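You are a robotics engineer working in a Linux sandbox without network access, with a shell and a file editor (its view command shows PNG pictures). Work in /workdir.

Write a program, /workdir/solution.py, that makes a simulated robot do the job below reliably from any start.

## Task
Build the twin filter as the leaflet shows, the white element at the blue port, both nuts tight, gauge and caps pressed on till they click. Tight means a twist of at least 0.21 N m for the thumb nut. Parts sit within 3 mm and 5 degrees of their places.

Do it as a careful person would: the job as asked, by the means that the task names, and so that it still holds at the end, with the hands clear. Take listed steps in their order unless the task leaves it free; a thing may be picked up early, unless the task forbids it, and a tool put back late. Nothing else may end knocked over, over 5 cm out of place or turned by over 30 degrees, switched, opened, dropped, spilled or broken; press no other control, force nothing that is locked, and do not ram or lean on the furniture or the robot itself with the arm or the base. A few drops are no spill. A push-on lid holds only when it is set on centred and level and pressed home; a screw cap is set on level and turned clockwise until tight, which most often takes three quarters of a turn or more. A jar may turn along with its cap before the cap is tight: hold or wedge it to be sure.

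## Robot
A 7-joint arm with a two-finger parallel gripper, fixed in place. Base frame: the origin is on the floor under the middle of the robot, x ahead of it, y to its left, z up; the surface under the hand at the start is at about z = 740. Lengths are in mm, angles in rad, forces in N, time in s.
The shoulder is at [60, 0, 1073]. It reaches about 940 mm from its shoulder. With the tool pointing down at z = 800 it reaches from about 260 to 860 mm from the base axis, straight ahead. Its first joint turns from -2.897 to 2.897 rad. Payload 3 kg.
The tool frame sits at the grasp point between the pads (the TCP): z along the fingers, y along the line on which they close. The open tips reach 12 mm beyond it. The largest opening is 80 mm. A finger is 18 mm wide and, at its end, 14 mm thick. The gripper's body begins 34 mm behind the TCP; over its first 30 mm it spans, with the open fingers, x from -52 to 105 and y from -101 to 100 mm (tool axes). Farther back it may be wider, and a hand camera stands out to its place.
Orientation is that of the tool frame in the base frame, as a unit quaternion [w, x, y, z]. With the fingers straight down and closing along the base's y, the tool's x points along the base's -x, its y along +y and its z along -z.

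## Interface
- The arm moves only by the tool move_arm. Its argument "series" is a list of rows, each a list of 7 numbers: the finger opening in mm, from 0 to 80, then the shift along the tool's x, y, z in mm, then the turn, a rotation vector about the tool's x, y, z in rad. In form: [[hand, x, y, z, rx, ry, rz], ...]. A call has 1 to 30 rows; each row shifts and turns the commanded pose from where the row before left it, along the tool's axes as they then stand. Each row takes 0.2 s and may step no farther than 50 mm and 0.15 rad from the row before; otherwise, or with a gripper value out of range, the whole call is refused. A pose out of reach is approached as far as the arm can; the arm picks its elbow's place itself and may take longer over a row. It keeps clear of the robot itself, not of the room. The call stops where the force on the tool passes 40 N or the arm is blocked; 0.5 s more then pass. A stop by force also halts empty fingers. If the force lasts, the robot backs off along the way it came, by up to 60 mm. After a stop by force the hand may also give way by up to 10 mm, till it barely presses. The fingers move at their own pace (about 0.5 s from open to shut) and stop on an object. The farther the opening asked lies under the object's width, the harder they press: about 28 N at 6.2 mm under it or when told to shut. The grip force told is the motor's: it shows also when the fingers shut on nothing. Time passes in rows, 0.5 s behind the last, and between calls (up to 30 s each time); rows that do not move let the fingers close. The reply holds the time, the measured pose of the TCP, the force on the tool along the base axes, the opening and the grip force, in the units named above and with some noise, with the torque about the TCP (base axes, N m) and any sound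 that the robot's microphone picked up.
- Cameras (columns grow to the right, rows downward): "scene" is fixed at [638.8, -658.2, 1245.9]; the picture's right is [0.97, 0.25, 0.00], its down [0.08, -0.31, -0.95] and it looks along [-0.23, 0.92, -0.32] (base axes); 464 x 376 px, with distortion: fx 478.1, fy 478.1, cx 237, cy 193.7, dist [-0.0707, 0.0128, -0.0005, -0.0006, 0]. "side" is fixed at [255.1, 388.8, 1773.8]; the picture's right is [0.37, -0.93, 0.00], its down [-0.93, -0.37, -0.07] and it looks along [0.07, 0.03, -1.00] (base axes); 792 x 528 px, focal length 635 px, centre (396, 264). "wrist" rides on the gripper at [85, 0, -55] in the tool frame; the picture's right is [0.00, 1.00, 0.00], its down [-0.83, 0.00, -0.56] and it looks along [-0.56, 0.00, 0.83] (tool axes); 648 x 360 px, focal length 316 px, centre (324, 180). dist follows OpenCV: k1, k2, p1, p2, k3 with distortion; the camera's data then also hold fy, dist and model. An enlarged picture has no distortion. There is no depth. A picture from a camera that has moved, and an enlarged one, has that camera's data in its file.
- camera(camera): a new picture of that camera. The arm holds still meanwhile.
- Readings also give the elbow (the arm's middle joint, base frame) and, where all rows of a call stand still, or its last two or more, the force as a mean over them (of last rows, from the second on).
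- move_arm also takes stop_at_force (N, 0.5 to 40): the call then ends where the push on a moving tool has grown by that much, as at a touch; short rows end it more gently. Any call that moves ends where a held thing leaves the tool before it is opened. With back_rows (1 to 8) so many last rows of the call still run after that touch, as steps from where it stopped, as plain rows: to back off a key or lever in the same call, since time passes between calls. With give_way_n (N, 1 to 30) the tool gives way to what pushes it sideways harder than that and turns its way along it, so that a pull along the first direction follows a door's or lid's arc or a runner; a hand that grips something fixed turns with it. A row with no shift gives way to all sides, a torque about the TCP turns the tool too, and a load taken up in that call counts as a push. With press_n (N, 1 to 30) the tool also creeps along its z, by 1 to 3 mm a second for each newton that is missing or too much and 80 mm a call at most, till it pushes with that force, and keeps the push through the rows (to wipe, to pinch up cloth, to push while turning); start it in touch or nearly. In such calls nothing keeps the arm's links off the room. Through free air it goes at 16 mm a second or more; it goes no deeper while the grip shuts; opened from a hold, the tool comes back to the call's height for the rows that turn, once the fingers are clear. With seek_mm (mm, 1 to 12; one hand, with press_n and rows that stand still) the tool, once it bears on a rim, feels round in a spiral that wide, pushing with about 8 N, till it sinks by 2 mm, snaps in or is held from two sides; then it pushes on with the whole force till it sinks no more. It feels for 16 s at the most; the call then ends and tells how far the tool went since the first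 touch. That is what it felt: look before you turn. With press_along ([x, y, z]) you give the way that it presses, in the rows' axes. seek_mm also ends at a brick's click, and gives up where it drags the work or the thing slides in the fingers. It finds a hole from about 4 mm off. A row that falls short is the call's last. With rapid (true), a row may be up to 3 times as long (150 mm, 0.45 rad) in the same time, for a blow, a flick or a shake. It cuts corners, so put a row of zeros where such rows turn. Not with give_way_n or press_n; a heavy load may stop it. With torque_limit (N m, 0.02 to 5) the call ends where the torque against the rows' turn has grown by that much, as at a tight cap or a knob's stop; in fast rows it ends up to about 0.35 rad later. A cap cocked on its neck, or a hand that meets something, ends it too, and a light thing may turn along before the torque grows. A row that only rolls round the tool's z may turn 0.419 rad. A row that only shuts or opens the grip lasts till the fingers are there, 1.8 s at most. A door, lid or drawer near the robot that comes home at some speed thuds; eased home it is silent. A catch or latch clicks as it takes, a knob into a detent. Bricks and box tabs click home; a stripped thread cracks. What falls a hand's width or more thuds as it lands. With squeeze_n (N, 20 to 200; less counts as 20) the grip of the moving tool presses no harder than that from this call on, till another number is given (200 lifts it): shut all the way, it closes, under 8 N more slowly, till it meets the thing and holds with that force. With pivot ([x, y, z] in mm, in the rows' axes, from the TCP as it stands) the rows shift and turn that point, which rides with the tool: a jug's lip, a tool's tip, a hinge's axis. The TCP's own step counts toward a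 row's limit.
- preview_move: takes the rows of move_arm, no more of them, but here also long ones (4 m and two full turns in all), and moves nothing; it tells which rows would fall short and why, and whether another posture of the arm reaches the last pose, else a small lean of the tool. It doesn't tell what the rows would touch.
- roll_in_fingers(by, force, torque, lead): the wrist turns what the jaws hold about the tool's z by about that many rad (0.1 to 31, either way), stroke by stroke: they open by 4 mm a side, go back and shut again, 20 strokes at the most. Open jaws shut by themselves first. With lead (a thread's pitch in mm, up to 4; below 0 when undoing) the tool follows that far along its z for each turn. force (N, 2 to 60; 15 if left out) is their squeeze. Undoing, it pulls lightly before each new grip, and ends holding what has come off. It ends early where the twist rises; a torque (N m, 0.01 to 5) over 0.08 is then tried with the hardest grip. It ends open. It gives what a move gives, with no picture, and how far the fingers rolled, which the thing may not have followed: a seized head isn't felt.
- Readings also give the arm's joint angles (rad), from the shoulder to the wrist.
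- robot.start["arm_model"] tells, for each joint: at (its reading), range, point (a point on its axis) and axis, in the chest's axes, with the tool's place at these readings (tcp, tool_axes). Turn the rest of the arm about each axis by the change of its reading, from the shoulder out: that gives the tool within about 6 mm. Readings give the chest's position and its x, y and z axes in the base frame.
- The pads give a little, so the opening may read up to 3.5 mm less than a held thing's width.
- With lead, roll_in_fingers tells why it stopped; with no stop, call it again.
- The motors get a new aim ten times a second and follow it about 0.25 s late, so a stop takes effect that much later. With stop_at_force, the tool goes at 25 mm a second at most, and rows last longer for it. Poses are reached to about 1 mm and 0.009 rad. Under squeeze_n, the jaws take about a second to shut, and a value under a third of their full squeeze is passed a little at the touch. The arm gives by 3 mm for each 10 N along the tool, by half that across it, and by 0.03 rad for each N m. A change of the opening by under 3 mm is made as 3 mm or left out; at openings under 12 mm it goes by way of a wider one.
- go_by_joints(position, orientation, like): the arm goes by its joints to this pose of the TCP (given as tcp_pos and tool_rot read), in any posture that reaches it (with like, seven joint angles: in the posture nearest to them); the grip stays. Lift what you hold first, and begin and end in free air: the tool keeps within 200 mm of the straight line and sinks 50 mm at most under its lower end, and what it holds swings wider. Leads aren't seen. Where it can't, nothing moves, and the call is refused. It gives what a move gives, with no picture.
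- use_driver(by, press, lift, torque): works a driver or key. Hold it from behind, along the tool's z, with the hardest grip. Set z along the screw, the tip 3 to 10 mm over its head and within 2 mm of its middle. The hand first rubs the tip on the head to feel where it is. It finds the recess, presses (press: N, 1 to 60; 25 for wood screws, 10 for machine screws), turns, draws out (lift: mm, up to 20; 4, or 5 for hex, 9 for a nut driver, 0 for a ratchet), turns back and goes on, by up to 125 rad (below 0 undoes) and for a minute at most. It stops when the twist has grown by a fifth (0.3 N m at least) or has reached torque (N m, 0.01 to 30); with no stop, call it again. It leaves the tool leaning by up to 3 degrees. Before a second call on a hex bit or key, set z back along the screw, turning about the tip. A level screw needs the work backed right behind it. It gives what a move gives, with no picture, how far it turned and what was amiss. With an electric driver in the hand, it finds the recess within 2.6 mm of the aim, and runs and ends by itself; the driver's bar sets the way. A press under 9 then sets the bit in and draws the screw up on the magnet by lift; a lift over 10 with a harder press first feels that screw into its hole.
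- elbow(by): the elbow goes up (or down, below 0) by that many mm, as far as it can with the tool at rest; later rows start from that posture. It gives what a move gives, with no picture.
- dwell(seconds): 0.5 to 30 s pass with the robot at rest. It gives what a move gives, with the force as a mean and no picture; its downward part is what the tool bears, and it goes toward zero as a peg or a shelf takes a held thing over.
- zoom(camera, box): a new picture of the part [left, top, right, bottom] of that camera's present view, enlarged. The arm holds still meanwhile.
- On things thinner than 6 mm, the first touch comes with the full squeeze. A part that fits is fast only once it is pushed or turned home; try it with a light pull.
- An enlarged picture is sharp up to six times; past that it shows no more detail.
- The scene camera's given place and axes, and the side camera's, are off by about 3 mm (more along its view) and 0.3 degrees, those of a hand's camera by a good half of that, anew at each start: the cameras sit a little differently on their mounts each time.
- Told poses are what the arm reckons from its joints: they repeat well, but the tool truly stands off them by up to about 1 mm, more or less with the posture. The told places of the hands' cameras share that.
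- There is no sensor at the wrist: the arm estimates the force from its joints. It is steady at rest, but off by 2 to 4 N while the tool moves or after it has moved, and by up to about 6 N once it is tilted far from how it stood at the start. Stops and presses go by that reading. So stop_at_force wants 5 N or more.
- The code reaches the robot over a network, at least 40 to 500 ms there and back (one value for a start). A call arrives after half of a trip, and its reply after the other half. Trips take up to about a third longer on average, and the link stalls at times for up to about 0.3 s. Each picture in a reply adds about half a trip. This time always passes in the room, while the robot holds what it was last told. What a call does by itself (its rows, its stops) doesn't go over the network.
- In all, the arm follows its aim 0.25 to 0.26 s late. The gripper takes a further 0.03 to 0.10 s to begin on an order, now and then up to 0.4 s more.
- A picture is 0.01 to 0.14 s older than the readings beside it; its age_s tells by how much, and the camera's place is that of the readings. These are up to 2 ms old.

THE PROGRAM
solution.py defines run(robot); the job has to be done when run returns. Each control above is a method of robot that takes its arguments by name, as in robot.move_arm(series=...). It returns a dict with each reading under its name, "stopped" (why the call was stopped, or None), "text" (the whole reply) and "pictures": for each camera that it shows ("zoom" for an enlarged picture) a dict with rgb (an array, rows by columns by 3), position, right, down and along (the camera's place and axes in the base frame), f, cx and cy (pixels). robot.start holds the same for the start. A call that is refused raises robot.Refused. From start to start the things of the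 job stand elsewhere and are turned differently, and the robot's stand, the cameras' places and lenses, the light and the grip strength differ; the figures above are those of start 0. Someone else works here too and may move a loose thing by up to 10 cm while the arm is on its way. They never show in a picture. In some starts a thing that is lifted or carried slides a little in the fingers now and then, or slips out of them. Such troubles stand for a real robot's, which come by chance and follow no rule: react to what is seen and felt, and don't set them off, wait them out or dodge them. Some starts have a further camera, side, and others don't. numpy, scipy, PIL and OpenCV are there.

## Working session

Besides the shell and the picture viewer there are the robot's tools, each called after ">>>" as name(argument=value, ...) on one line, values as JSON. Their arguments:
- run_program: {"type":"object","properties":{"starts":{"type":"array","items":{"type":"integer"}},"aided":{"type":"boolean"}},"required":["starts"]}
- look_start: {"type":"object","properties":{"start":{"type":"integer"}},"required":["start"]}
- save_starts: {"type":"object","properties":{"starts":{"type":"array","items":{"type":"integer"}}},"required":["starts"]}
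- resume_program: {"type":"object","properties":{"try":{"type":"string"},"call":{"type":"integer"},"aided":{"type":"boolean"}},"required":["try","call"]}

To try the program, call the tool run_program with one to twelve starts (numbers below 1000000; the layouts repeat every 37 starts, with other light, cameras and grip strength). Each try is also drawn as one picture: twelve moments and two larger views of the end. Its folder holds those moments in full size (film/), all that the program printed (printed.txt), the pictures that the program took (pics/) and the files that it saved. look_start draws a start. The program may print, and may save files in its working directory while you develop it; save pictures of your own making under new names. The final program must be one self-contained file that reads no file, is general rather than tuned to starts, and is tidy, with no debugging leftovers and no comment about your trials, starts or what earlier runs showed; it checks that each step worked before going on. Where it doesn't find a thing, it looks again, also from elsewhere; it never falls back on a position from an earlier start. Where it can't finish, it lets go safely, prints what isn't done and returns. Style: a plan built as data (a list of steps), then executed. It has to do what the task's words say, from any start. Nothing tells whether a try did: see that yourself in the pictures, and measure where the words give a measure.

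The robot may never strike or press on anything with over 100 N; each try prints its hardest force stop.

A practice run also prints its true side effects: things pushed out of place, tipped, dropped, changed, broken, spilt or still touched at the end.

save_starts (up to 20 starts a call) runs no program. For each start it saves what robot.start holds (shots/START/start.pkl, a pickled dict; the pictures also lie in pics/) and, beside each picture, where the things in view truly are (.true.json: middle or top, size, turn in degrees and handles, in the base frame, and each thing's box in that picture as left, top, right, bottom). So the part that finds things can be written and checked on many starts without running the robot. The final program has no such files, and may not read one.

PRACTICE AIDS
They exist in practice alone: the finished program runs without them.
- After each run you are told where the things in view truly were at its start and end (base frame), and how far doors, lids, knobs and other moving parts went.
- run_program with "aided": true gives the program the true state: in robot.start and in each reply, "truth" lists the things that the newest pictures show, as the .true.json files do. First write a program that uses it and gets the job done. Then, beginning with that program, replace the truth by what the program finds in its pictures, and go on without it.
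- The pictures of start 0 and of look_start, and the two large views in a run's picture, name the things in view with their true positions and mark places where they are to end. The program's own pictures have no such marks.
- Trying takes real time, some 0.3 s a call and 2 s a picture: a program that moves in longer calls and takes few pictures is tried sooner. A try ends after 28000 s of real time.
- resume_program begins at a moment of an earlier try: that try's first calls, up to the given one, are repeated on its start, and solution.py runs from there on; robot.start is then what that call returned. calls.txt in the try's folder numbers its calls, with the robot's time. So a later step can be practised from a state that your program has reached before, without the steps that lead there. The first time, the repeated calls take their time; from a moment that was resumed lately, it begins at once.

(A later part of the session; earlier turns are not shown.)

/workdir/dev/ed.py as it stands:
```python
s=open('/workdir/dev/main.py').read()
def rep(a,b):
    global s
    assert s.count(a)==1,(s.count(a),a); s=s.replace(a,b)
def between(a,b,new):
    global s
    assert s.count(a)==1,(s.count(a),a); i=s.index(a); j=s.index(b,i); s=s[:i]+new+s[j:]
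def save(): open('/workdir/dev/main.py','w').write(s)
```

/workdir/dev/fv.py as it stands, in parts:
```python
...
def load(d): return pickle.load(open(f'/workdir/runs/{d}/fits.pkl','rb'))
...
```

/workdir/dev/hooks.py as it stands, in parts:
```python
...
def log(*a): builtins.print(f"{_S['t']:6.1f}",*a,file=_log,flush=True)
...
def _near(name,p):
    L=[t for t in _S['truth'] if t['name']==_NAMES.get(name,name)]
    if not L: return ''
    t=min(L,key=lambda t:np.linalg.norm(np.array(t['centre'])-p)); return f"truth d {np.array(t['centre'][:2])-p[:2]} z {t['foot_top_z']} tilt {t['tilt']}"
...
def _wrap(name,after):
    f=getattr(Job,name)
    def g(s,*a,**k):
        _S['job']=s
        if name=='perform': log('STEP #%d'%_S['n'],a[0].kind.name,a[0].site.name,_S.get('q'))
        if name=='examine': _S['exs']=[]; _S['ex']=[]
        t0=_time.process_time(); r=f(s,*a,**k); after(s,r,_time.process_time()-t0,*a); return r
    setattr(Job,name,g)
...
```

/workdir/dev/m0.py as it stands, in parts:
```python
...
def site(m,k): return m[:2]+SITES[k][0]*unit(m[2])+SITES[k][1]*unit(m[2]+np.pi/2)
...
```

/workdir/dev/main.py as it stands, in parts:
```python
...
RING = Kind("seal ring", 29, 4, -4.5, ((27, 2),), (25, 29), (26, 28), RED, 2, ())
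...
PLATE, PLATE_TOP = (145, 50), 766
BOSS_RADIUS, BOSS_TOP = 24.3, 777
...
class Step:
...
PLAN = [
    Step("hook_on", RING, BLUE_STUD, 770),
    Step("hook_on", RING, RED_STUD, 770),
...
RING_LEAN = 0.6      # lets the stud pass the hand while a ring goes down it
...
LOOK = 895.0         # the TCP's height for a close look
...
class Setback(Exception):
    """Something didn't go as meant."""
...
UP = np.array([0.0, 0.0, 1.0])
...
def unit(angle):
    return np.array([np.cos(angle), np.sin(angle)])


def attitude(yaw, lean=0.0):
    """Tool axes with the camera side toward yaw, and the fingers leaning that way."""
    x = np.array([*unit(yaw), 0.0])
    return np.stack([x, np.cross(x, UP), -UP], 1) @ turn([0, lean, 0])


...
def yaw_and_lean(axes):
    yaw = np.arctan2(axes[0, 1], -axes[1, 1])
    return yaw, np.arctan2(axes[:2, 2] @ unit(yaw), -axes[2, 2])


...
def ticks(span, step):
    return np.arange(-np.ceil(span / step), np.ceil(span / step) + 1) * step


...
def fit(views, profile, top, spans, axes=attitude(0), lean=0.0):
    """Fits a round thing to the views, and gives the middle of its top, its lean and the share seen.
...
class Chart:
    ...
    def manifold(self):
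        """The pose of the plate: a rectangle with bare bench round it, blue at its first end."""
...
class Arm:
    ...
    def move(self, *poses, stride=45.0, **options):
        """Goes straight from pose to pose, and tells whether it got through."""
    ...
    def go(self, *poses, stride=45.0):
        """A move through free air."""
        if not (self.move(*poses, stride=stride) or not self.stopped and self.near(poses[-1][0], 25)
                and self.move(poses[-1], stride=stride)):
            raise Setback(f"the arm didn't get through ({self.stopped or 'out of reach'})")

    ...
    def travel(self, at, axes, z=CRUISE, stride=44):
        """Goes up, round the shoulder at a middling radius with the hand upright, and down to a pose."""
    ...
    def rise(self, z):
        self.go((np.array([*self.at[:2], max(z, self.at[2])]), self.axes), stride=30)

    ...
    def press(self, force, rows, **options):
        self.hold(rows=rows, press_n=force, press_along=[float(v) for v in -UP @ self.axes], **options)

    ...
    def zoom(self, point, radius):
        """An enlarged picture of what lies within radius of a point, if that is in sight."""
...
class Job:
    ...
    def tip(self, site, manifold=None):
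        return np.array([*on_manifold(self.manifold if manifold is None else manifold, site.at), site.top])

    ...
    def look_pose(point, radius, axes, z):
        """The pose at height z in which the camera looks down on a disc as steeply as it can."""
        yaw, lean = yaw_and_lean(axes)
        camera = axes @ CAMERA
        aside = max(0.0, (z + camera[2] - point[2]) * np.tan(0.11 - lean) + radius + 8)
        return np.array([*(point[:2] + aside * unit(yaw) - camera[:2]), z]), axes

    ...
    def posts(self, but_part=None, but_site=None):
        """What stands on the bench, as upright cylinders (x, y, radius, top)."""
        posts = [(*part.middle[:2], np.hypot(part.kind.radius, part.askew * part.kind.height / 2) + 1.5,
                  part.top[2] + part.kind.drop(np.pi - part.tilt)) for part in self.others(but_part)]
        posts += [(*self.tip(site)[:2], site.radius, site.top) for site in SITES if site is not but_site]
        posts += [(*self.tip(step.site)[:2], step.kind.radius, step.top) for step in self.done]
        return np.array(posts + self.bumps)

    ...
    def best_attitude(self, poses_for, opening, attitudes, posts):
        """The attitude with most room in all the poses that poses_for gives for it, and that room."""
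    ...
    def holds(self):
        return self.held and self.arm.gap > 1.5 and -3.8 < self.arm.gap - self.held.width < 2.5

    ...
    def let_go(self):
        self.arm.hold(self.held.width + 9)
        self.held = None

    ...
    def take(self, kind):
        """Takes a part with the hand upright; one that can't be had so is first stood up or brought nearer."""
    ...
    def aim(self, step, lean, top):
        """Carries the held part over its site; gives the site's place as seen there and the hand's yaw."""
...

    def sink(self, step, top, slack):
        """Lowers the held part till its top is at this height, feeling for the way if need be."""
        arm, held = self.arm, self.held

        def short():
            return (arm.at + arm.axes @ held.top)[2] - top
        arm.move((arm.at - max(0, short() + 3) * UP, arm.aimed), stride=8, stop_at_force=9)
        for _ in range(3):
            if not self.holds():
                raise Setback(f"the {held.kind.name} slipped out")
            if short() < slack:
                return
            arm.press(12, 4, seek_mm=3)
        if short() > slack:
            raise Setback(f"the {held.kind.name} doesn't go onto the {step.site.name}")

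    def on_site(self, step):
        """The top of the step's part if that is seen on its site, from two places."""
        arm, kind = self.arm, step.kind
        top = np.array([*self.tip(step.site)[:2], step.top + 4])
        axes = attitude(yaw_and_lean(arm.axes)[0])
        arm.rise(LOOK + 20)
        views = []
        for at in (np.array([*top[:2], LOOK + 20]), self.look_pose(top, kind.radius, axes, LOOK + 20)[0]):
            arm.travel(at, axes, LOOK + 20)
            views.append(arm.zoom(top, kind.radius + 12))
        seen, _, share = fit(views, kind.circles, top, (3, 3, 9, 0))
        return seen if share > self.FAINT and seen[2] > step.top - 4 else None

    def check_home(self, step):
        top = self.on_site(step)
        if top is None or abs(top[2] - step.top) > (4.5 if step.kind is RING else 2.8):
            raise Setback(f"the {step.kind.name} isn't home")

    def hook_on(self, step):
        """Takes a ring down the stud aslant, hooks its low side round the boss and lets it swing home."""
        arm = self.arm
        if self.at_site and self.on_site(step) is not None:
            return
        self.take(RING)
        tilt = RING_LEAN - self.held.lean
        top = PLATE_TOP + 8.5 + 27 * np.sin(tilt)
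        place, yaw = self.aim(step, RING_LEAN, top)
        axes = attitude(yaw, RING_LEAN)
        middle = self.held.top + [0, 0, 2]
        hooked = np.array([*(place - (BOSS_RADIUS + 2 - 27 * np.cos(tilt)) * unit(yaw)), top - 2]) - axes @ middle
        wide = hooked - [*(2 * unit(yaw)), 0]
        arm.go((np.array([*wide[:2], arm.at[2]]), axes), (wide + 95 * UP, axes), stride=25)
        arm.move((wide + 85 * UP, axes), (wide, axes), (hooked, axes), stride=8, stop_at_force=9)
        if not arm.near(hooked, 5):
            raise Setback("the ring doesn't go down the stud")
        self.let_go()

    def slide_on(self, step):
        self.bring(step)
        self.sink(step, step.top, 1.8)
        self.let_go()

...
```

View /tmp/a.png

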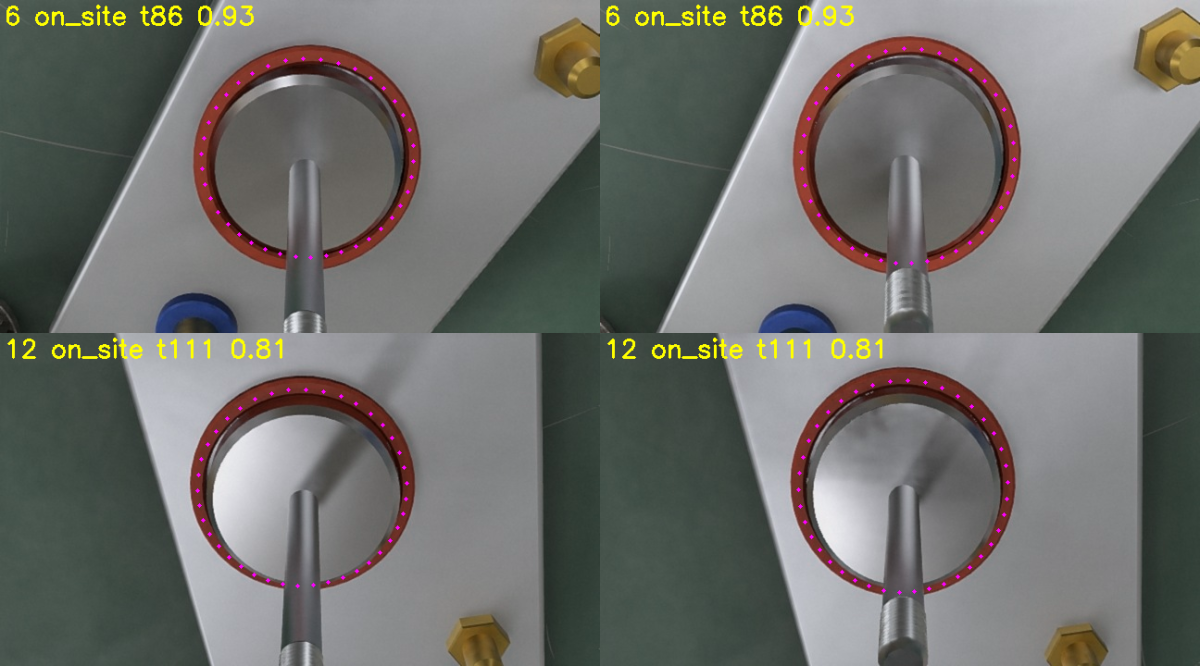

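```bash
cd /workdir/dev; python - <<'E'
from ed import *
between("    def sink(self","    def hook_on",'''    def sink(self, step, top, slack):
        """Lowers the held part till its top is at this height, feeling for the way if need be."""
        arm, held = self.arm, self.held

        def short():
            return (arm.at + arm.axes @ held.top)[2] - top
        arm.move((arm.at - max(0, short() + 3) * UP, arm.aimed), stride=8, stop_at_force=9)
        for force, allowed in ((12, slack), (18, slack + 1), (24, slack + 2)):
            if not self.holds():
                raise Setback(f"the {held.kind.name} slipped out")
            if short() < allowed:
                return
            arm.press(force, 4, seek_mm=3)
        if short() > slack + 2:
            raise Setback(f"the {held.kind.name} doesn't go onto the {step.site.name}")

    def look_at_site(self, step):
        """Where the top of the step's part belongs, and two views of that place."""
        arm, radius = self.arm, step.kind.radius
        home = np.array([*self.tip(step.site)[:2], step.top])
        axes = attitude(yaw_and_lean(arm.axes)[0])
        arm.rise(LOOK + 20)
        views = []
        for at in (np.array([*home[:2], LOOK + 20]), self.look_pose(home, radius, axes, LOOK + 20)[0]):
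            arm.travel(at, axes, LOOK + 20)
            views.append(arm.zoom(home + 4 * UP, radius + 12))
        return home, views

    def on_site(self, step):
        """The top of the step's part, if that is seen on its site."""
        home, views = self.look_at_site(step)
        top, _, share = fit(views, step.kind.circles, home + 4 * UP, (3, 3, 9, 0))
        return top if share > self.FAINT and top[2] > step.top - 4 else None

    def check_home(self, step):
        top = self.on_site(step)
        if top is None or abs(top[2] - step.top) > 3.1:
            raise Setback(f"the {step.kind.name} isn't home")

    def bed_in(self, step):
        """Dabs the high side of a ring that has caught on the edge of its boss."""
        arm = self.arm
        home, views = self.look_at_site(step)
        low = max(np.arange(0, 6.2, 0.39),
                  key=lambda way: fit(views, RING.profile, home + 5 * UP, (3, 3, 2, 0), attitude(way), -0.2)[2])

        def poses_for(axes):
            edge = np.array([*(home[:2] - 27 * unit(yaw_and_lean(axes)[0])), BOSS_TOP - 4])
            return [(edge - axes @ [-9, 0, 12] + lift * UP, axes) for lift in (0, 15, 125)]
        attitudes = [attitude(low + off, 0.35) for off in ticks(0.3 + 0.3 * self.setbacks, 0.1)]
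        axes, room = self.best_attitude(poses_for, 0, attitudes, self.posts())
        if room < 0:
            raise Setback("the ring's high side is out of reach")
        down, near, over = poses_for(axes)
        arm.opening = 0
        arm.travel(*over)
        arm.move(near, stride=12, stop_at_force=12)
        if arm.near(near[0], 5):
            arm.move(down, stride=2, stop_at_force=8)

''')
rep('''        if self.at_site and self.on_site(step) is not None:
            return
        self.take(RING)''','''        if self.at_site:
            self.bed_in(step)
            return
        self.take(RING)''')
save()
E
cat > t_cock.py <<'E'
# test harness: hooks the rings badly
_aim=Job.aim; _rng=None
def _bad_aim(s,step,lean,top):
    global _rng
    if _rng is None: _rng=np.random.default_rng(int(s.manifold[0]*1000))
    place,yaw=_aim(s,step,lean,top); d=_rng.uniform(1.5,4.5),_rng.uniform(-2,2); log('OFF',d)
    return place+d[0]*unit(yaw)+d[1]*unit(yaw+np.pi/2),yaw
Job.aim=_bad_aim
PLAN=PLAN[:2]; cv2.setNumThreads(1)
def print(*a):
    log('PRINT',*a)
    builtins.print(a[0][:70])
E
cat main.py hooks.py t_cock.py > ../solution.py
```

```text
(no output)
```

>>> run_program(starts=[2,3,17,19], aided=true)

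```text
start 2: the program ran to its end; ended at 121 s after 76 calls; force stops 0; side effects: none; picture: runs/023_start2/film.png
truly, at the start (base frame, mm): filter manifold middle [414.0, 462.0, 802.0], turned -44.0 degrees; seal ring middle [508.0, 618.0, 755.0], turned -46.0 degrees; support core middle [493.0, 540.0, 767.0], turned -45.0 degrees; white filter element middle [533.0, 266.0, 767.0], turned 86.0 degrees; polished tube middle [92.0, 660.0, 775.0], turned -46.0 degrees; tube lid middle [320.0, 389.0, 748.0], turned -143.0 degrees; seal ring middle [563.0, 562.0, 755.0], turned -46.0 degrees; support core middle [621.0, 431.0, 767.0], turned -36.0 degrees; black filter element middle [228.0, 605.0, 767.0], turned 119.0 degrees; polished tube middle [388.0, 332.0, 775.0], turned -40.0 degrees; tube lid middle [778.0, 309.0, 748.0], turned 90.0 degrees; thumb nut middle [256.0, 687.0, 749.0], turned -129.0 degrees; blue port cap middle [418.0, 677.0, 751.0], turned -157.0 degrees; thumb nut middle [709.0, 465.0, 749.0], turned 132.0 degrees; red port cap middle [576.0, 470.0, 751.0], turned -180.0 degrees; pressure gauge middle [586.0, 356.0, 756.0], turned 58.0 degrees
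truly, at the end (base frame, mm): filter manifold middle [414.0, 461.0, 802.0], turned -44.0 degrees; seal ring middle [383.0, 507.0, 768.0], turned -97.0 degrees; support core middle [493.0, 540.0, 767.0], turned -45.0 degrees; white filter element middle [533.0, 266.0, 767.0], turned 86.0 degrees; polished tube middle [92.0, 660.0, 775.0], turned -46.0 degrees; tube lid middle [320.0, 389.0, 748.0], turned -143.0 degrees; seal ring middle [462.0, 431.0, 768.0], turned -147.0 degrees; support core middle [621.0, 431.0, 767.0], turned -36.0 degrees; black filter element middle [228.0, 605.0, 767.0], turned 119.0 degrees; polished tube middle [388.0, 332.0, 775.0], turned -40.0 degrees; tube lid middle [778.0, 309.0, 748.0], turned 90.0 degrees; thumb nut middle [256.0, 687.0, 749.0], turned -129.0 degrees; blue port cap middle [418.0, 677.0, 751.0], turned -157.0 degrees; thumb nut middle [709.0, 465.0, 749.0], turned 132.0 degrees; red port cap middle [576.0, 470.0, 751.0], turned -180.0 degrees; pressure gauge middle [586.0, 356.0, 756.0], turned 58.0 degrees

start 3: the program ran to its end; ended at 120 s after 79 calls; force stops 0; side effects: none; picture: runs/023_start3/film.png
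truly, at the start (base frame, mm): filter manifold middle [274.0, 387.0, 802.0], turned -45.0 degrees; seal ring middle [303.0, 579.0, 755.0], turned -22.0 degrees; support core middle [53.0, 523.0, 767.0], turned 140.0 degrees; white filter element middle [433.0, 119.0, 767.0], turned -119.0 degrees; polished tube middle [196.0, 691.0, 775.0], turned 133.0 degrees; tube lid middle [82.0, 691.0, 748.0], turned 130.0 degrees; seal ring middle [376.0, 550.0, 755.0], turned -22.0 degrees; support core middle [383.0, 407.0, 767.0], turned -22.0 degrees; black filter element middle [91.0, 425.0, 767.0], turned -25.0 degrees; polished tube middle [265.0, 222.0, 775.0], turned 28.0 degrees; tube lid middle [486.0, 351.0, 748.0], turned 133.0 degrees; thumb nut middle [266.0, 718.0, 749.0], turned 19.0 degrees; blue port cap middle [300.0, 472.0, 751.0], turned -63.0 degrees; thumb nut middle [534.0, 259.0, 749.0], turned 115.0 degrees; red port cap middle [409.0, 442.0, 751.0], turned -159.0 degrees; pressure gauge middle [594.0, 204.0, 756.0], turned 59.0 degrees
truly, at the end (base frame, mm): filter manifold middle [274.0, 387.0, 802.0], turned -45.0 degrees; seal ring middle [321.0, 357.0, 768.0], turned -80.0 degrees; support core middle [53.0, 523.0, 767.0], turned 140.0 degrees; white filter element middle [433.0, 119.0, 767.0], turned -119.0 degrees; polished tube middle [196.0, 691.0, 775.0], turned 133.0 degrees; tube lid middle [82.0, 691.0, 748.0], turned 130.0 degrees; seal ring middle [243.0, 434.0, 768.0], turned -20.0 degrees; support core middle [383.0, 407.0, 767.0], turned -22.0 degrees; black filter element middle [91.0, 425.0, 767.0], turned -25.0 degrees; polished tube middle [265.0, 222.0, 775.0], turned 28.0 degrees; tube lid middle [486.0, 351.0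, 748.0], turned 133.0 degrees; thumb nut middle [266.0, 718.0, 749.0], turned 19.0 degrees; blue port cap middle [300.0, 472.0, 751.0], turned -63.0 degrees; thumb nut middle [534.0, 259.0, 749.0], turned 115.0 degrees; red port cap middle [409.0, 442.0, 751.0], turned -159.0 degrees; pressure gauge middle [594.0, 204.0, 756.0], turned 59.0 degrees

start 17: the program ran to its end; ended at 109 s after 79 calls; force stops 0; side effects: none; picture: runs/023_start17/film.png
truly, at the start (base frame, mm): filter manifold middle [299.0, 419.0, 802.0], turned 127.0 degrees; seal ring middle [377.0, 637.0, 755.0], turned -46.0 degrees; support core middle [212.0, 733.0, 767.0], turned 116.0 degrees; white filter element middle [477.0, 278.0, 767.0], turned -10.0 degrees; polished tube middle [136.0, 724.0, 775.0], turned -137.0 degrees; tube lid middle [170.0, 617.0, 748.0], turned -168.0 degrees; seal ring middle [432.0, 582.0, 755.0], turned -46.0 degrees; support core middle [486.0, 407.0, 767.0], turned -134.0 degrees; black filter element middle [89.0, 579.0, 767.0], turned 96.0 degrees; polished tube middle [539.0, 143.0, 775.0], turned -52.0 degrees; tube lid middle [409.0, 205.0, 748.0], turned 78.0 degrees; thumb nut middle [284.0, 687.0, 749.0], turned -154.0 degrees; blue port cap middle [340.0, 532.0, 751.0], turned -48.0 degrees; thumb nut middle [608.0, 413.0, 749.0], turned 79.0 degrees; red port cap middle [575.0, 347.0, 751.0], turned -18.0 degrees; pressure gauge middle [567.0, 220.0, 756.0], turned -150.0 degrees
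truly, at the end (base frame, mm): filter manifold middle [299.0, 419.0, 802.0], turned 127.0 degrees; seal ring middle [256.0, 456.0, 768.0], turned -52.0 degrees; support core middle [212.0, 733.0, 767.0], turned 116.0 degrees; white filter element middle [477.0, 278.0, 767.0], turned -10.0 degrees; polished tube middle [136.0, 724.0, 775.0], turned -137.0 degrees; tube lid middle [170.0, 617.0, 748.0], turned -168.0 degrees; seal ring middle [322.0, 368.0, 768.0], turned -27.0 degrees; support core middle [486.0, 407.0, 767.0], turned -134.0 degrees; black filter element middle [89.0, 579.0, 767.0], turned 96.0 degrees; polished tube middle [539.0, 143.0, 775.0], turned -52.0 degrees; tube lid middle [409.0, 205.0, 748.0], turned 78.0 degrees; thumb nut middle [284.0, 687.0, 749.0], turned -154.0 degrees; blue port cap middle [340.0, 532.0, 751.0], turned -48.0 degrees; thumb nut middle [608.0, 413.0, 749.0], turned 79.0 degrees; red port cap middle [575.0, 347.0, 751.0], turned -18.0 degrees; pressure gauge middle [567.0, 220.0, 756.0], turned -150.0 degrees

start 19: the program ran to its end; ended at 112 s after 75 calls; force stops 0; side effects: none; picture: runs/023_start19/film.png
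truly, at the start (base frame, mm): filter manifold middle [300.0, 392.0, 802.0], turned 105.0 degrees; seal ring middle [406.0, 533.0, 755.0], turned -30.0 degrees; support core middle [284.0, 617.0, 767.0], turned 46.0 degrees; white filter element middle [509.0, 236.0, 767.0], turned -153.0 degrees; polished tube middle [65.0, 772.0, 775.0], turned -136.0 degrees; tube lid middle [3.0, 581.0, 748.0], turned 7.0 degrees; seal ring middle [473.0, 494.0, 755.0], turned -30.0 degrees; support core middle [539.0, 98.0, 767.0], turned -114.0 degrees; black filter element middle [139.0, 594.0, 767.0], turned 41.0 degrees; polished tube middle [440.0, 178.0, 775.0], turned 60.0 degrees; tube lid middle [625.0, 138.0, 748.0], turned -68.0 degrees; thumb nut middle [225.0, 667.0, 749.0], turned 39.0 degrees; blue port cap middle [379.0, 639.0, 751.0], turned 151.0 degrees; thumb nut middle [555.0, 379.0, 749.0], turned 126.0 degrees; red port cap middle [508.0, 337.0, 751.0], turned -74.0 degrees; pressure gauge middle [649.0, 323.0, 756.0], turned 78.0 degrees
truly, at the end (base frame, mm): filter manifold middle [300.0, 392.0, 802.0], turned 105.0 degrees; seal ring middle [274.0, 441.0, 768.0], turned -26.0 degrees; support core middle [284.0, 617.0, 767.0], turned 46.0 degrees; white filter element middle [509.0, 236.0, 767.0], turned -153.0 degrees; polished tube middle [65.0, 772.0, 775.0], turned -136.0 degrees; tube lid middle [3.0, 581.0, 748.0], turned 7.0 degrees; seal ring middle [301.0, 337.0, 773.0], turned -27.0 degrees; support core middle [539.0, 98.0, 767.0], turned -114.0 degrees; black filter element middle [139.0, 594.0, 767.0], turned 41.0 degrees; polished tube middle [440.0, 178.0, 775.0], turned 60.0 degrees; tube lid middle [625.0, 138.0, 748.0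], turned -68.0 degrees; thumb nut middle [225.0, 667.0, 749.0], turned 39.0 degrees; blue port cap middle [379.0, 639.0, 751.0], turned 151.0 degrees; thumb nut middle [555.0, 379.0, 749.0], turned 126.0 degrees; red port cap middle [508.0, 337.0, 751.0], turned -74.0 degrees; pressure gauge middle [649.0, 323.0, 756.0], turned 78.0 degrees
```

```bash
cd /workdir/runs; for d in 023_*; do echo $d; grep -E "OFF|SITE|PRINT|STEP|force': 8|room|Trace|Error" $d/log.txt | cut -c1-170; done
```

```text
023_start17
   0.0 STEP #0 seal ring stud at the blue port None
  36.4   att r/twist/lean [701.44  -0.31   0.  ] room 0.5
  36.4   att r/twist/lean [683.37  -1.52   0.  ] room 23.8
  36.4   att r/twist/lean [684.52  -0.2    0.  ] room 35.0
  64.5   att r/twist/lean [459.97   0.23   0.6 ] room 11.8
  69.4 OFF (1.5292524431674515, 0.019018789372683198)
  81.0   SITE seal ring 2.7 truth d [-0.87 -0.67] z [766.0, 770.0] tilt 0
  81.0 STEP #58 seal ring stud at the red port [0.529, 0.056, 0.429, 2.468, -0.038, 0.625, -0.138]
  81.0   att r/twist/lean [701.44  -0.31   0.  ] room 37.6
  90.1   att r/twist/lean [488.99  -0.33   0.6 ] room 11.7
  94.7 OFF (1.727590454977743, 1.2252998424818164)
 106.5   SITE seal ring 2.1 truth d [-0.44 -0.35] z [766.0, 770.0] tilt 0
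023_start19
   0.0 STEP #0 seal ring stud at the blue port None
  40.7   att r/twist/lean [648.03   0.2    0.  ] room 29.9
  40.7   att r/twist/lean [634.31   3.14   0.  ] room 10.4
  65.3   att r/twist/lean [426.05   0.38   0.6 ] room 12.8
  70.0 OFF (2.84331432831481, 0.36310429467120064)
  82.1   SITE seal ring -0.9 truth d [-1.19  0.33] z [765.0, 782.0] tilt 10
  82.1 STEP #54 seal ring stud at the red port [0.735, -0.047, 0.234, 2.588, 0.016, 0.602, -0.312]
  82.1   att r/twist/lean [636.33   0.08   0.  ] room 28.4
  91.4   att r/twist/lean [496.17   0.06   0.6 ] room 12.3
  95.8 OFF (3.998865243094389, -0.45520955898946536)
 108.9   SITE seal ring 1.8 truth d [-0.42 -2.21] z [766.0, 770.0] tilt 0
023_start2
   0.0 STEP #0 seal ring stud at the blue port None
  38.5   att r/twist/lean [768.93   2.92   0.  ] room 29.4
  38.5   att r/twist/lean [753.58  -0.03   0.  ] room 22.7
  65.3   att r/twist/lean [626.57   1.92   0.6 ] room 13.0
  71.3 OFF (4.492110889536134, -1.5536819028890765)
  84.9   SITE seal ring 1.8 truth d [ 0.98 -1.04] z [766.0, 770.0] tilt 0
  84.9 STEP #55 seal ring stud at the red port [0.681, 0.358, 0.38, 2.047, -0.188, 0.766, -1.77]
  84.9   att r/twist/lean [757.17   3.04   0.  ] room 18.9
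  96.3   att r/twist/lean [617.34   1.36   0.6 ] room 12.4
 103.3 OFF (4.19641202159898, -0.7756762834957485)
 117.6   SITE seal ring 1.7 truth d [ 0.46 -1.83] z [766.0, 770.0] tilt 0
023_start3
   0.0 STEP #0 seal ring stud at the blue port None
  44.5   att r/twist/lean [636.36   0.18   0.  ] room 28.4
  44.5   att r/twist/lean [625.78   3.12   0.  ] room 19.7
  73.2   att r/twist/lean [477.04   0.15   0.6 ] room 12.2
  77.8 OFF (2.1742698700528162, 0.059138139290985325)
  90.2   SITE seal ring 2.5 truth d [ 1.09 -0.71] z [766.0, 770.0] tilt 0
  90.2 STEP #58 seal ring stud at the red port [0.728, 0.108, 0.445, 2.398, -0.072, 0.648, -0.03]
  90.2   att r/twist/lean [627.01   0.07   0.  ] room 27.2
  99.1   att r/twist/lean [427.23  -0.67   0.6 ] room 12.0
 104.2 OFF (2.875891840380352, 0.21698107616521334)
 117.1   SITE seal ring 2.0 truth d [ 0.16 -0.07] z [766.0, 770.0] tilt 0
```

```bash
cd /workdir/dev; cat > t3.py <<'E'
from fv import *
import re
cv2.setNumThreads(1)
for d in sys.argv[1:]:
    T=[int(l.split()[-1]) for l in open(f'/workdir/runs/{d}/log.txt') if 'SITE seal ring' in l and 'tilt' in l]
    F=[f for f in load(d) if f['who']=='on_site' and f['circles']==M.RING.circles]
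    for f,t in zip(F,T):
        V=views(f); home=f['centre']-4*M.UP
        flat=M.fit(V,M.RING.profile,home,(3,3,0,0))
        r=[(M.fit(V,M.RING.profile,home+5*M.UP,(3,3,0,0),M.attitude(w),-0.18),w) for w in np.arange(0,6.2,0.39)]
        (top,_,sh),w=max(r,key=lambda x:x[0][2]); yaw=M.yaw_and_lean(f['tools'][0])[0]
        print(d,'tilt',t,'flat %.2f'%flat[2],(flat[0]-home)[:2],'cocked %.2f'%sh,(top-home)[:2],'way-yaw %.1f'%((w-yaw+np.pi)%(2*np.pi)-np.pi),'diff %.2f'%(sh-flat[2]))
E
cd ../runs; python ../dev/t3.py 022_* 023_*
```

```text
022_start0 tilt 0 flat 0.78 [-0.3 -0.3] cocked 0.76 [-1.82 -1.06] way-yaw -0.9 diff -0.02
022_start0 tilt 0 flat 0.79 [-0.3  0. ] cocked 0.76 [-1.74 -1.19] way-yaw 0.9 diff -0.03
022_start1 tilt 10 flat 0.87 [0.3 1.3] cocked 0.95 [-1.47  1.23] way-yaw -1.2 diff 0.08
022_start1 tilt 0 flat 0.80 [ 0.8 -0.5] cocked 0.74 [-0.57 -0.75] way-yaw 2.2 diff -0.06
022_start10 tilt 0 flat 0.77 [-0.3 -0.5] cocked 0.70 [ 0.75 -1.63] way-yaw -1.3 diff -0.08
022_start10 tilt 0 flat 0.78 [-0.3 -0.5] cocked 0.72 [-0.56 -2.15] way-yaw -1.7 diff -0.06
022_start15 tilt 0 flat 0.73 [-0.2 -0.3] cocked 0.68 [ 0.43 -1.73] way-yaw -1.3 diff -0.05
022_start15 tilt 0 flat 0.74 [-0.2 -0.2] cocked 0.72 [-0.07 -1.84] way-yaw 1.1 diff -0.03
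022_start4 tilt 0 flat 0.75 [ 0.  -0.5] cocked 0.74 [ 0.53 -1.99] way-yaw -1.2 diff -0.02
022_start4 tilt 0 flat 0.76 [-0.2 -0.2] cocked 0.72 [-1.63 -1.27] way-yaw -1.2 diff -0.03
022_start6 tilt 0 flat 0.76 [ 0.3 -0.3] cocked 0.72 [ 1.98 -0.01] way-yaw 1.0 diff -0.04
022_start6 tilt 0 flat 0.77 [ 0.  -0.2] cocked 0.74 [ 0.63 -1.73] way-yaw 1.4 diff -0.04
022_start7 tilt 0 flat 0.78 [0.7 0.5] cocked 0.73 [ 0.38 -1.15] way-yaw 1.4 diff -0.05
022_start7 tilt 0 flat 0.75 [-0.7  0. ] cocked 0.72 [-1.93 -0.89] way-yaw 1.1 diff -0.03
022_start9 tilt 0 flat 0.78 [-0.5 -0.3] cocked 0.74 [-2.26  0.04] way-yaw -1.2 diff -0.04
022_start9 tilt 0 flat 0.81 [0.3 1.1] cocked 0.76 [-1.27  0.3 ] way-yaw -1.8 diff -0.05
023_start17 tilt 0 flat 0.76 [0. 0.] cocked 0.73 [ 0.08 -1.7 ] way-yaw 1.2 diff -0.02
023_start17 tilt 0 flat 0.77 [0.  0.2] cocked 0.74 [-1.64 -0.26] way-yaw -1.2 diff -0.03
023_start19 tilt 10 flat 0.86 [-0.2  2.7] cocked 0.92 [-1.18  1.5 ] way-yaw -2.1 diff 0.06
023_start19 tilt 0 flat 0.78 [-0.8 -0.5] cocked 0.75 [-2.13 -1.35] way-yaw -1.1 diff -0.03
023_start2 tilt 0 flat 0.75 [ 0.7 -0.5] cocked 0.72 [ 1.7  -1.39] way-yaw -1.0 diff -0.03
023_start2 tilt 0 flat 0.75 [ 0.5 -1.3] cocked 0.72 [ 0.52 -2.75] way-yaw -1.0 diff -0.03
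023_start3 tilt 0 flat 0.76 [-0.5 -0.7] cocked 0.75 [-0.09 -2.26] way-yaw 1.1 diff -0.02
023_start3 tilt 0 flat 0.79 [-0.3 -0.3] cocked 0.75 [-1.65 -1.55] way-yaw 1.3 diff -0.04
```

```bash
cd /workdir/dev; sed -i 's/home+5\*M.UP,(3,3,0,0)/home+[*(1.8*M.unit(w)),5],(1,1,0,0)/' t3.py; cd ../runs; python ../dev/t3.py 022_* 023_* 021_* 020_* | awk '{print $3, $NF}' | sort -k1,1n -k2,2n | tr '\n' ';'
```

```text
0 -0.08;0 -0.06;0 -0.06;0 -0.05;0 -0.05;0 -0.05;0 -0.05;0 -0.05;0 -0.04;0 -0.04;0 -0.04;0 -0.04;0 -0.04;0 -0.04;0 -0.04;0 -0.04;0 -0.04;0 -0.04;0 -0.04;0 -0.04;0 -0.03;0 -0.03;0 -0.03;0 -0.03;0 -0.03;0 -0.03;0 -0.03;0 -0.03;0 -0.03;0 -0.03;0 -0.03;0 -0.03;0 -0.03;0 -0.02;0 -0.02;0 -0.02;0 -0.02;0 -0.02;10 0.06;10 0.08;
```

```bash
cd /workdir/dev; python - <<'E'
from ed import *
between("    def check_home(self","    def slide_on",'''    def check_home(self, step):
        top = self.on_site(step)
        if top is None or abs(top[2] - step.top) > (5.5 if step.kind is RING else 3.1):
            raise Setback(f"the {step.kind.name} isn't home")

    def high_side(self, step):
        """The direction in which a ring has caught on the edge of its boss, or None."""
        home, views = self.look_at_site(step)
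        level = fit(views, RING.profile, home, (3, 3, 0, 0))[2]
        share, way = max((fit(views, RING.profile, home + [*(-1.8 * unit(way)), 5], (1, 1, 0, 0),
                              attitude(way), 0.18)[2], way) for way in np.arange(0, 6.2, 0.39))
        return way if share > max(self.PLAIN, level + 0.01) else None

    def dab(self, site, way):
        """Pushes down with the shut fingers on one side of a boss."""
        arm = self.arm

        def poses_for(axes):
            edge = np.array([*(self.tip(site)[:2] - 27 * unit(yaw_and_lean(axes)[0])), BOSS_TOP - 4])
            return [(edge - axes @ [-9, 0, 12] + lift * UP, axes) for lift in (0, 15, 125)]
        for span in (0.2, 0.7):
            attitudes = [attitude(way + np.pi + off, 0.35) for off in ticks(span, 0.1)]
            axes, room = self.best_attitude(poses_for, 0, attitudes, self.posts())
            if room > 1:
                down, near, over = poses_for(axes)
                arm.opening = 0
                arm.travel(*over)
                if arm.move(near, stride=12, stop_at_force=12):
                    arm.move(down, stride=2, stop_at_force=8)
                return

    def hook(self, step):
        """Takes a ring down the stud aslant, hooks its low side round the boss and lets it swing home."""
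        arm = self.arm
        self.take(RING)
        tilt = RING_LEAN - self.held.lean
        top = PLATE_TOP + 8.5 + 27 * np.sin(tilt)
        place, yaw = self.aim(step, RING_LEAN, top)
        axes = attitude(yaw, RING_LEAN)
        middle = self.held.top + [0, 0, 2]
        hooked = np.array([*(place - (BOSS_RADIUS + 2 - 27 * np.cos(tilt)) * unit(yaw)), top - 2]) - axes @ middle
        wide = hooked - [*(2 * unit(yaw)), 0]
        arm.go((np.array([*wide[:2], arm.at[2]]), axes), (wide + 95 * UP, axes), stride=25)
        arm.move((wide + 85 * UP, axes), (wide, axes), (hooked, axes), stride=8, stop_at_force=9)
        if not arm.near(hooked, 5):
            raise Setback("the ring doesn't go down the stud")
        self.let_go()

    def lay_on(self, step):
        if not self.at_site:
            self.hook(step)
        for _ in range(3):
            way = self.high_side(step)
            if way is None:
                break
            self.dab(step.site, way)

''')
s_=None
import ed
ed.s=ed.s.replace('Step("hook_on"','Step("lay_on"')
save()
E
sed -i 's/d=_rng.uniform(1.5,4.5),_rng.uniform(-2,2)/d=_rng.uniform(0,3),_rng.uniform(-4,-1.5)/' t_cock.py
cat >> hooks.py <<'E'
_wrap('high_side',lambda s,r,dt,*a:log('  HIGH',r,_near('seal ring',s.tip(a[0].site))))
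E
cat main.py hooks.py t_cock.py > ../solution.py; grep -n '"lay_on"\|hook_on' main.py
```

```text
119:    Step("lay_on", RING, BLUE_STUD, 770),
120:    Step("lay_on", RING, RED_STUD, 770),
```

>>> run_program(starts=[1,19,5,8], aided=true)

```text
start 1: the program ran to its end; ended at 122 s after 99 calls; force stops 0; side effects: none; picture: runs/024_start1/film.png
truly, at the start (base frame, mm): filter manifold middle [284.0, 460.0, 802.0], turned 174.0 degrees; seal ring middle [404.0, 646.0, 755.0], turned -64.0 degrees; support core middle [231.0, 659.0, 767.0], turned 110.0 degrees; white filter element middle [453.0, 367.0, 767.0], turned 122.0 degrees; polished tube middle [37.0, 780.0, 775.0], turned -127.0 degrees; tube lid middle [94.0, 595.0, 748.0], turned -169.0 degrees; seal ring middle [438.0, 576.0, 755.0], turned -64.0 degrees; support core middle [623.0, 234.0, 767.0], turned 161.0 degrees; black filter element middle [123.0, 716.0, 767.0], turned -100.0 degrees; polished tube middle [504.0, 288.0, 775.0], turned -65.0 degrees; tube lid middle [375.0, 249.0, 748.0], turned 118.0 degrees; thumb nut middle [196.0, 747.0, 749.0], turned 116.0 degrees; blue port cap middle [358.0, 713.0, 751.0], turned 47.0 degrees; thumb nut middle [553.0, 376.0, 749.0], turned 113.0 degrees; red port cap middle [545.0, 521.0, 751.0], turned 98.0 degrees; pressure gauge middle [632.0, 357.0, 756.0], turned 162.0 degrees
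truly, at the end (base frame, mm): filter manifold middle [283.0, 460.0, 802.0], turned 174.0 degrees; seal ring middle [227.0, 454.0, 768.0], turned -100.0 degrees; support core middle [231.0, 659.0, 767.0], turned 110.0 degrees; white filter element middle [453.0, 367.0, 767.0], turned 122.0 degrees; polished tube middle [37.0, 780.0, 775.0], turned -127.0 degrees; tube lid middle [94.0, 595.0, 748.0], turned -169.0 degrees; seal ring middle [336.0, 443.0, 768.0], turned -67.0 degrees; support core middle [623.0, 234.0, 767.0], turned 161.0 degrees; black filter element middle [123.0, 716.0, 767.0], turned -100.0 degrees; polished tube middle [504.0, 288.0, 775.0], turned -65.0 degrees; tube lid middle [375.0, 249.0, 748.0], turned 118.0 degrees; thumb nut middle [196.0, 747.0, 749.0], turned 116.0 degrees; blue port cap middle [358.0, 713.0, 751.0], turned 47.0 degrees; thumb nut middle [553.0, 376.0, 749.0], turned 113.0 degrees; red port cap middle [545.0, 521.0, 751.0], turned 98.0 degrees; pressure gauge middle [632.0, 357.0, 756.0], turned 162.0 degrees

start 19: the program ran to its end; ended at 118 s after 85 calls; force stops 0; side effects: none; picture: runs/024_start19/film.png
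truly, at the start (base frame, mm): filter manifold middle [300.0, 392.0, 802.0], turned 105.0 degrees; seal ring middle [406.0, 533.0, 755.0], turned -30.0 degrees; support core middle [284.0, 617.0, 767.0], turned 46.0 degrees; white filter element middle [509.0, 236.0, 767.0], turned -153.0 degrees; polished tube middle [65.0, 772.0, 775.0], turned -136.0 degrees; tube lid middle [3.0, 581.0, 748.0], turned 7.0 degrees; seal ring middle [473.0, 494.0, 755.0], turned -30.0 degrees; support core middle [539.0, 98.0, 767.0], turned -114.0 degrees; black filter element middle [139.0, 594.0, 767.0], turned 41.0 degrees; polished tube middle [440.0, 178.0, 775.0], turned 60.0 degrees; tube lid middle [625.0, 138.0, 748.0], turned -68.0 degrees; thumb nut middle [225.0, 667.0, 749.0], turned 39.0 degrees; blue port cap middle [379.0, 639.0, 751.0], turned 151.0 degrees; thumb nut middle [555.0, 379.0, 749.0], turned 126.0 degrees; red port cap middle [508.0, 337.0, 751.0], turned -74.0 degrees; pressure gauge middle [649.0, 323.0, 756.0], turned 78.0 degrees
truly, at the end (base frame, mm): filter manifold middle [299.0, 392.0, 802.0], turned 105.0 degrees; seal ring middle [273.0, 442.0, 768.0], turned -25.0 degrees; support core middle [284.0, 617.0, 767.0], turned 46.0 degrees; white filter element middle [509.0, 236.0, 767.0], turned -153.0 degrees; polished tube middle [65.0, 772.0, 775.0], turned -136.0 degrees; tube lid middle [3.0, 581.0, 748.0], turned 7.0 degrees; seal ring middle [301.0, 336.0, 768.0], turned -14.0 degrees; support core middle [539.0, 98.0, 767.0], turned -114.0 degrees; black filter element middle [139.0, 594.0, 767.0], turned 41.0 degrees; polished tube middle [440.0, 178.0, 775.0], turned 60.0 degrees; tube lid middle [625.0, 138.0, 748.0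], turned -68.0 degrees; thumb nut middle [225.0, 667.0, 749.0], turned 39.0 degrees; blue port cap middle [379.0, 639.0, 751.0], turned 151.0 degrees; thumb nut middle [555.0, 379.0, 749.0], turned 126.0 degrees; red port cap middle [508.0, 337.0, 751.0], turned -74.0 degrees; pressure gauge middle [649.0, 323.0, 756.0], turned 78.0 degrees

start 5: the program ran to its end; ended at 141 s after 96 calls; force stops 1, the hardest at 40 N; side effects: none; picture: runs/024_start5/film.png
truly, at the start (base frame, mm): filter manifold middle [524.0, 137.0, 802.0], turned -91.0 degrees; seal ring middle [664.0, 131.0, 755.0], turned -107.0 degrees; support core middle [406.0, 221.0, 767.0], turned 2.0 degrees; white filter element middle [595.0, -117.0, 767.0], turned 120.0 degrees; polished tube middle [713.0, 330.0, 775.0], turned 18.0 degrees; tube lid middle [496.0, 477.0, 748.0], turned -12.0 degrees; seal ring middle [640.0, 56.0, 755.0], turned -107.0 degrees; support core middle [467.0, -79.0, 767.0], turned 36.0 degrees; black filter element middle [481.0, 341.0, 767.0], turned -32.0 degrees; polished tube middle [698.0, -325.0, 775.0], turned 119.0 degrees; tube lid middle [409.0, -203.0, 748.0], turned 41.0 degrees; thumb nut middle [630.0, 308.0, 749.0], turned -116.0 degrees; blue port cap middle [648.0, 227.0, 751.0], turned -1.0 degrees; thumb nut middle [755.0, -124.0, 749.0], turned 49.0 degrees; red port cap middle [636.0, -30.0, 751.0], turned 132.0 degrees; pressure gauge middle [512.0, -253.0, 756.0], turned 105.0 degrees
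truly, at the end (base frame, mm): filter manifold middle [523.0, 136.0, 802.0], turned -91.0 degrees; seal ring middle [536.0, 191.0, 768.0], turned -146.0 degrees; support core middle [406.0, 221.0, 767.0], turned 2.0 degrees; white filter element middle [595.0, -117.0, 767.0], turned 120.0 degrees; polished tube middle [713.0, 330.0, 775.0], turned 18.0 degrees; tube lid middle [496.0, 477.0, 748.0], turned -12.0 degrees; seal ring middle [533.0, 81.0, 768.0], turned 170.0 degrees; support core middle [467.0, -79.0, 767.0], turned 36.0 degrees; black filter element middle [481.0, 341.0, 767.0], turned -32.0 degrees; polished tube middle [698.0, -325.0, 775.0], turned 119.0 degrees; tube lid middle [409.0, -203.0, 748.0], turned 41.0 degrees; thumb nut middle [630.0, 308.0, 749.0], turned -116.0 degrees; blue port cap middle [648.0, 227.0, 751.0], turned -1.0 degrees; thumb nut middle [755.0, -124.0, 749.0], turned 49.0 degrees; red port cap middle [636.0, -30.0, 751.0], turned 132.0 degrees; pressure gauge middle [512.0, -253.0, 756.0], turned 105.0 degrees

start 8: the program ran to its end; ended at 122 s after 89 calls; force stops 0; side effects: none; picture: runs/024_start8/film.png
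truly, at the start (base frame, mm): filter manifold middle [387.0, -253.0, 802.0], turned -131.0 degrees; seal ring middle [530.0, -361.0, 755.0], turned -118.0 degrees; support core middle [660.0, -56.0, 767.0], turned -65.0 degrees; white filter element middle [155.0, -327.0, 767.0], turned 151.0 degrees; polished tube middle [753.0, -92.0, 775.0], turned -3.0 degrees; tube lid middle [560.0, -84.0, 748.0], turned -157.0 degrees; seal ring middle [493.0, -430.0, 755.0], turned -118.0 degrees; support core middle [465.0, -508.0, 767.0], turned 156.0 degrees; black filter element middle [467.0, 2.0, 767.0], turned 75.0 degrees; polished tube middle [265.0, -472.0, 775.0], turned 125.0 degrees; tube lid middle [94.0, -389.0, 748.0], turned -49.0 degrees; thumb nut middle [634.0, -297.0, 749.0], turned 35.0 degrees; blue port cap middle [516.0, -261.0, 751.0], turned -35.0 degrees; thumb nut middle [293.0, -633.0, 749.0], turned 35.0 degrees; red port cap middle [364.0, -501.0, 751.0], turned 81.0 degrees; pressure gauge middle [217.0, -712.0, 756.0], turned -11.0 degrees
truly, at the end (base frame, mm): filter manifold middle [386.0, -251.0, 802.0], turned -131.0 degrees; seal ring middle [359.0, -300.0, 768.0], turned -100.0 degrees; support core middle [660.0, -56.0, 767.0], turned -65.0 degrees; white filter element middle [155.0, -327.0, 767.0], turned 151.0 degrees; polished tube middle [753.0, -92.0, 775.0], turned -3.0 degrees; tube lid middle [560.0, -84.0, 748.0], turned -157.0 degrees; seal ring middle [431.0, -217.0, 768.0], turned -101.0 degrees; support core middle [465.0, -508.0, 767.0], turned 156.0 degrees; black filter element middle [467.0, 2.0, 767.0], turned 75.0 degrees; polished tube middle [265.0, -472.0, 775.0], turned 125.0 degrees; tube lid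 middle [94.0, -389.0, 748.0], turned -49.0 degrees; thumb nut middle [634.0, -297.0, 749.0], turned 35.0 degrees; blue port cap middle [516.0, -261.0, 751.0], turned -35.0 degrees; thumb nut middle [293.0, -633.0, 749.0], turned 35.0 degrees; red port cap middle [364.0, -501.0, 751.0], turned 81.0 degrees; pressure gauge middle [217.0, -712.0, 756.0], turned -11.0 degrees
```

```bash
cd /workdir/runs; for d in 024_*; do echo $d; grep -E "OFF|SITE|PRINT|HIGH|force': 8|0.35\]|Trace|Error" $d/log.txt | cut -c1-170; done
```

```text
024_start1
  71.4 OFF (2.1594449634735637, -2.655054218707234)
  83.5   HIGH 4.68 truth d [-2.35  2.13] z [765.0, 781.0] tilt 10
  83.5   att r/twist/lean [500.88   3.49   0.35] room -inf
  83.5   att r/twist/lean [499.81   3.28   0.35] room -18.2
  86.2   HIGH 4.68 truth d [-2.35  2.13] z [765.0, 781.0] tilt 10
  86.2   att r/twist/lean [500.88   3.49   0.35] room -inf
  86.2   att r/twist/lean [499.81   3.28   0.35] room -18.2
  89.3   HIGH 4.68 truth d [-2.35  2.13] z [765.0, 781.0] tilt 10
  89.3   att r/twist/lean [500.88   3.49   0.35] room -inf
  89.3   att r/twist/lean [499.81   3.28   0.35] room -18.2
  91.9   SITE seal ring 0.0 truth d [-2.35  2.13] z [765.0, 781.0] tilt 10
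 105.0 OFF (1.7777523920815015, -3.6850635164893433)
 116.9   HIGH None truth d [-1.33  0.93] z [766.0, 770.0] tilt 0
 119.7   SITE seal ring 0.9 truth d [-1.33  0.93] z [766.0, 770.0] tilt 0
024_start19
  70.9 OFF (2.141234695911706, -1.6291702671102475)
  83.7   HIGH None truth d [-0.19 -0.68] z [766.0, 770.0] tilt 0
  86.8   SITE seal ring 1.3 truth d [-0.19 -0.68] z [766.0, 770.0] tilt 0
 100.3 OFF (2.6170958317264628, -3.236796604760175)
 112.9   HIGH None truth d [-1.5  -1.21] z [766.0, 770.0] tilt 0
 115.8   SITE seal ring 1.0 truth d [-1.5  -1.21] z [766.0, 770.0] tilt 0
024_start5
  74.5 OFF (2.953550000254138, -1.7143099883702226)
  87.1   HIGH None truth d [-0.81  1.15] z [766.0, 770.0] tilt 0
  90.5   SITE seal ring 0.6 truth d [-0.81  1.15] z [766.0, 770.0] tilt 0
 105.0 OFF (0.6430166884038157, -3.4282639246164797)
 117.7   HIGH 5.46 truth d [-2.16  1.05] z [764.0, 781.0] tilt 10
 117.7   att r/twist/lean [498.11  -0.76   0.35] room 5.6
 130.5    #84 move {'stop_at_force': 8} [553.8  67.6 789.6] F [0.9, -0.4, 2.9] gap 0.0 stopped in row 8: the force on the tool changed by 
 135.1   HIGH None truth d [-2.16  0.05] z [766.0, 770.0] tilt 0
 138.3   SITE seal ring 2.2 truth d [-2.16  0.05] z [766.0, 770.0] tilt 0
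024_start8
  75.1 OFF (1.320497615629151, -3.885400423854912)
  87.5   HIGH None truth d [0.73 0.72] z [766.0, 770.0] tilt 0
  90.5   SITE seal ring 1.3 truth d [0.73 0.72] z [766.0, 770.0] tilt 0
 103.9 OFF (2.654695333552972, -3.4746220488234605)
 116.6   HIGH None truth d [-1.11  1.85] z [766.0, 770.0] tilt 0
 119.5   SITE seal ring 1.7 truth d [-1.11  1.85] z [766.0, 770.0] tilt 0
```

```bash
cd /workdir/runs; cut -c1-200 024_start5/log.txt | tail -32; grep -i "force\|stop" 024_start5/calls.txt | tail -5 | cut -c1-250
```

```text
 117.7    fit <genexpr> (27, 2) d [-3.17 -0.69  0.  ] tilt 0.180 share 0.68
 117.7    fit <genexpr> (27, 2) d [-3.07 -1.12  0.  ] tilt 0.180 share 0.70
 117.7    fit <genexpr> (27, 2) d [-2.86 -1.24  0.  ] tilt 0.180 share 0.75
 117.7    fit <genexpr> (27, 2) d [-2.44 -1.22  0.  ] tilt 0.180 share 0.81
 117.7    fit <genexpr> (27, 2) d [-2.05 -1.09  0.  ] tilt 0.180 share 0.86
 117.7    fit <genexpr> (27, 2) d [-1.87 -0.78  0.  ] tilt 0.180 share 0.89
 117.7    fit <genexpr> (27, 2) d [-1.64 -0.45  0.  ] tilt 0.180 share 0.88
 117.7   HIGH 5.46 truth d [-2.16  1.05] z [764.0, 781.0] tilt 10
 117.7   att r/twist/lean [498.11  -0.76   0.35] room 5.6
 127.9    #83 move {'stop_at_force': 12} [553.5  67.6 802.9] F [1.1, 0.0, 1.8] gap 0.0  
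 130.5    #84 move {'stop_at_force': 8} [553.8  67.6 789.6] F [0.9, -0.4, 2.9] gap 0.0 stopped in row 8: the force on the tool changed by 
 135.1    fit high_side (27, 2) d [-1.6 -0.8  0. ] tilt 0.000 share 0.80
 135.1    fit <genexpr> (27, 2) d [-1.6 -0.2  0. ] tilt 0.180 share 0.74
 135.1    fit <genexpr> (27, 2) d [-1.82  0.22  0.  ] tilt 0.180 share 0.76
 135.1    fit <genexpr> (27, 2) d [-2.12  0.58  0.  ] tilt 0.180 share 0.76
 135.1    fit <genexpr> (27, 2) d [-2.58  1.09  0.  ] tilt 0.180 share 0.73
 135.1    fit <genexpr> (27, 2) d [-3.18  1.43  0.  ] tilt 0.180 share 0.70
 135.1    fit <genexpr> (27, 2) d [-3.56  1.38  0.  ] tilt 0.180 share 0.68
 135.1    fit <genexpr> (27, 2) d [-3.87  0.98  0.  ] tilt 0.180 share 0.66
 135.1    fit <genexpr> (27, 2) d [-3.48  0.54  0.  ] tilt 0.180 share 0.63
 135.1    fit <genexpr> (27, 2) d [-3.4   0.07  0.  ] tilt 0.180 share 0.63
 135.1    fit <genexpr> (27, 2) d [-3.6 -0.1  0. ] tilt 0.180 share 0.69
 135.1    fit <genexpr> (27, 2) d [-3.62 -0.54  0.  ] tilt 0.180 share 0.73
 135.1    fit <genexpr> (27, 2) d [-3.05 -0.93  0.  ] tilt 0.180 share 0.76
 135.1    fit <genexpr> (27, 2) d [-2.63 -1.02  0.  ] tilt 0.180 share 0.76
 135.1    fit <genexpr> (27, 2) d [-2.18 -1.03  0.  ] tilt 0.180 share 0.73
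 135.1    fit <genexpr> (27, 2) d [-1.73 -0.93  0.  ] tilt 0.180 share 0.71
 135.1    fit <genexpr> (27, 2) d [-1.54 -0.72  0.  ] tilt 0.180 share 0.71
 135.1   HIGH None truth d [-2.16  0.05] z [766.0, 770.0] tilt 0
 138.3    fit on_site (27, 2) d [-2.4 -0.5 -1.8] tilt 0.000 share 0.82
 138.3   SITE seal ring 2.2 truth d [-2.16  0.05] z [766.0, 770.0] tilt 0
 139.7    #95 move  [556.4  65.8 915.2] F [-0.2, 0.3, 1.9] gap 8.0  
```

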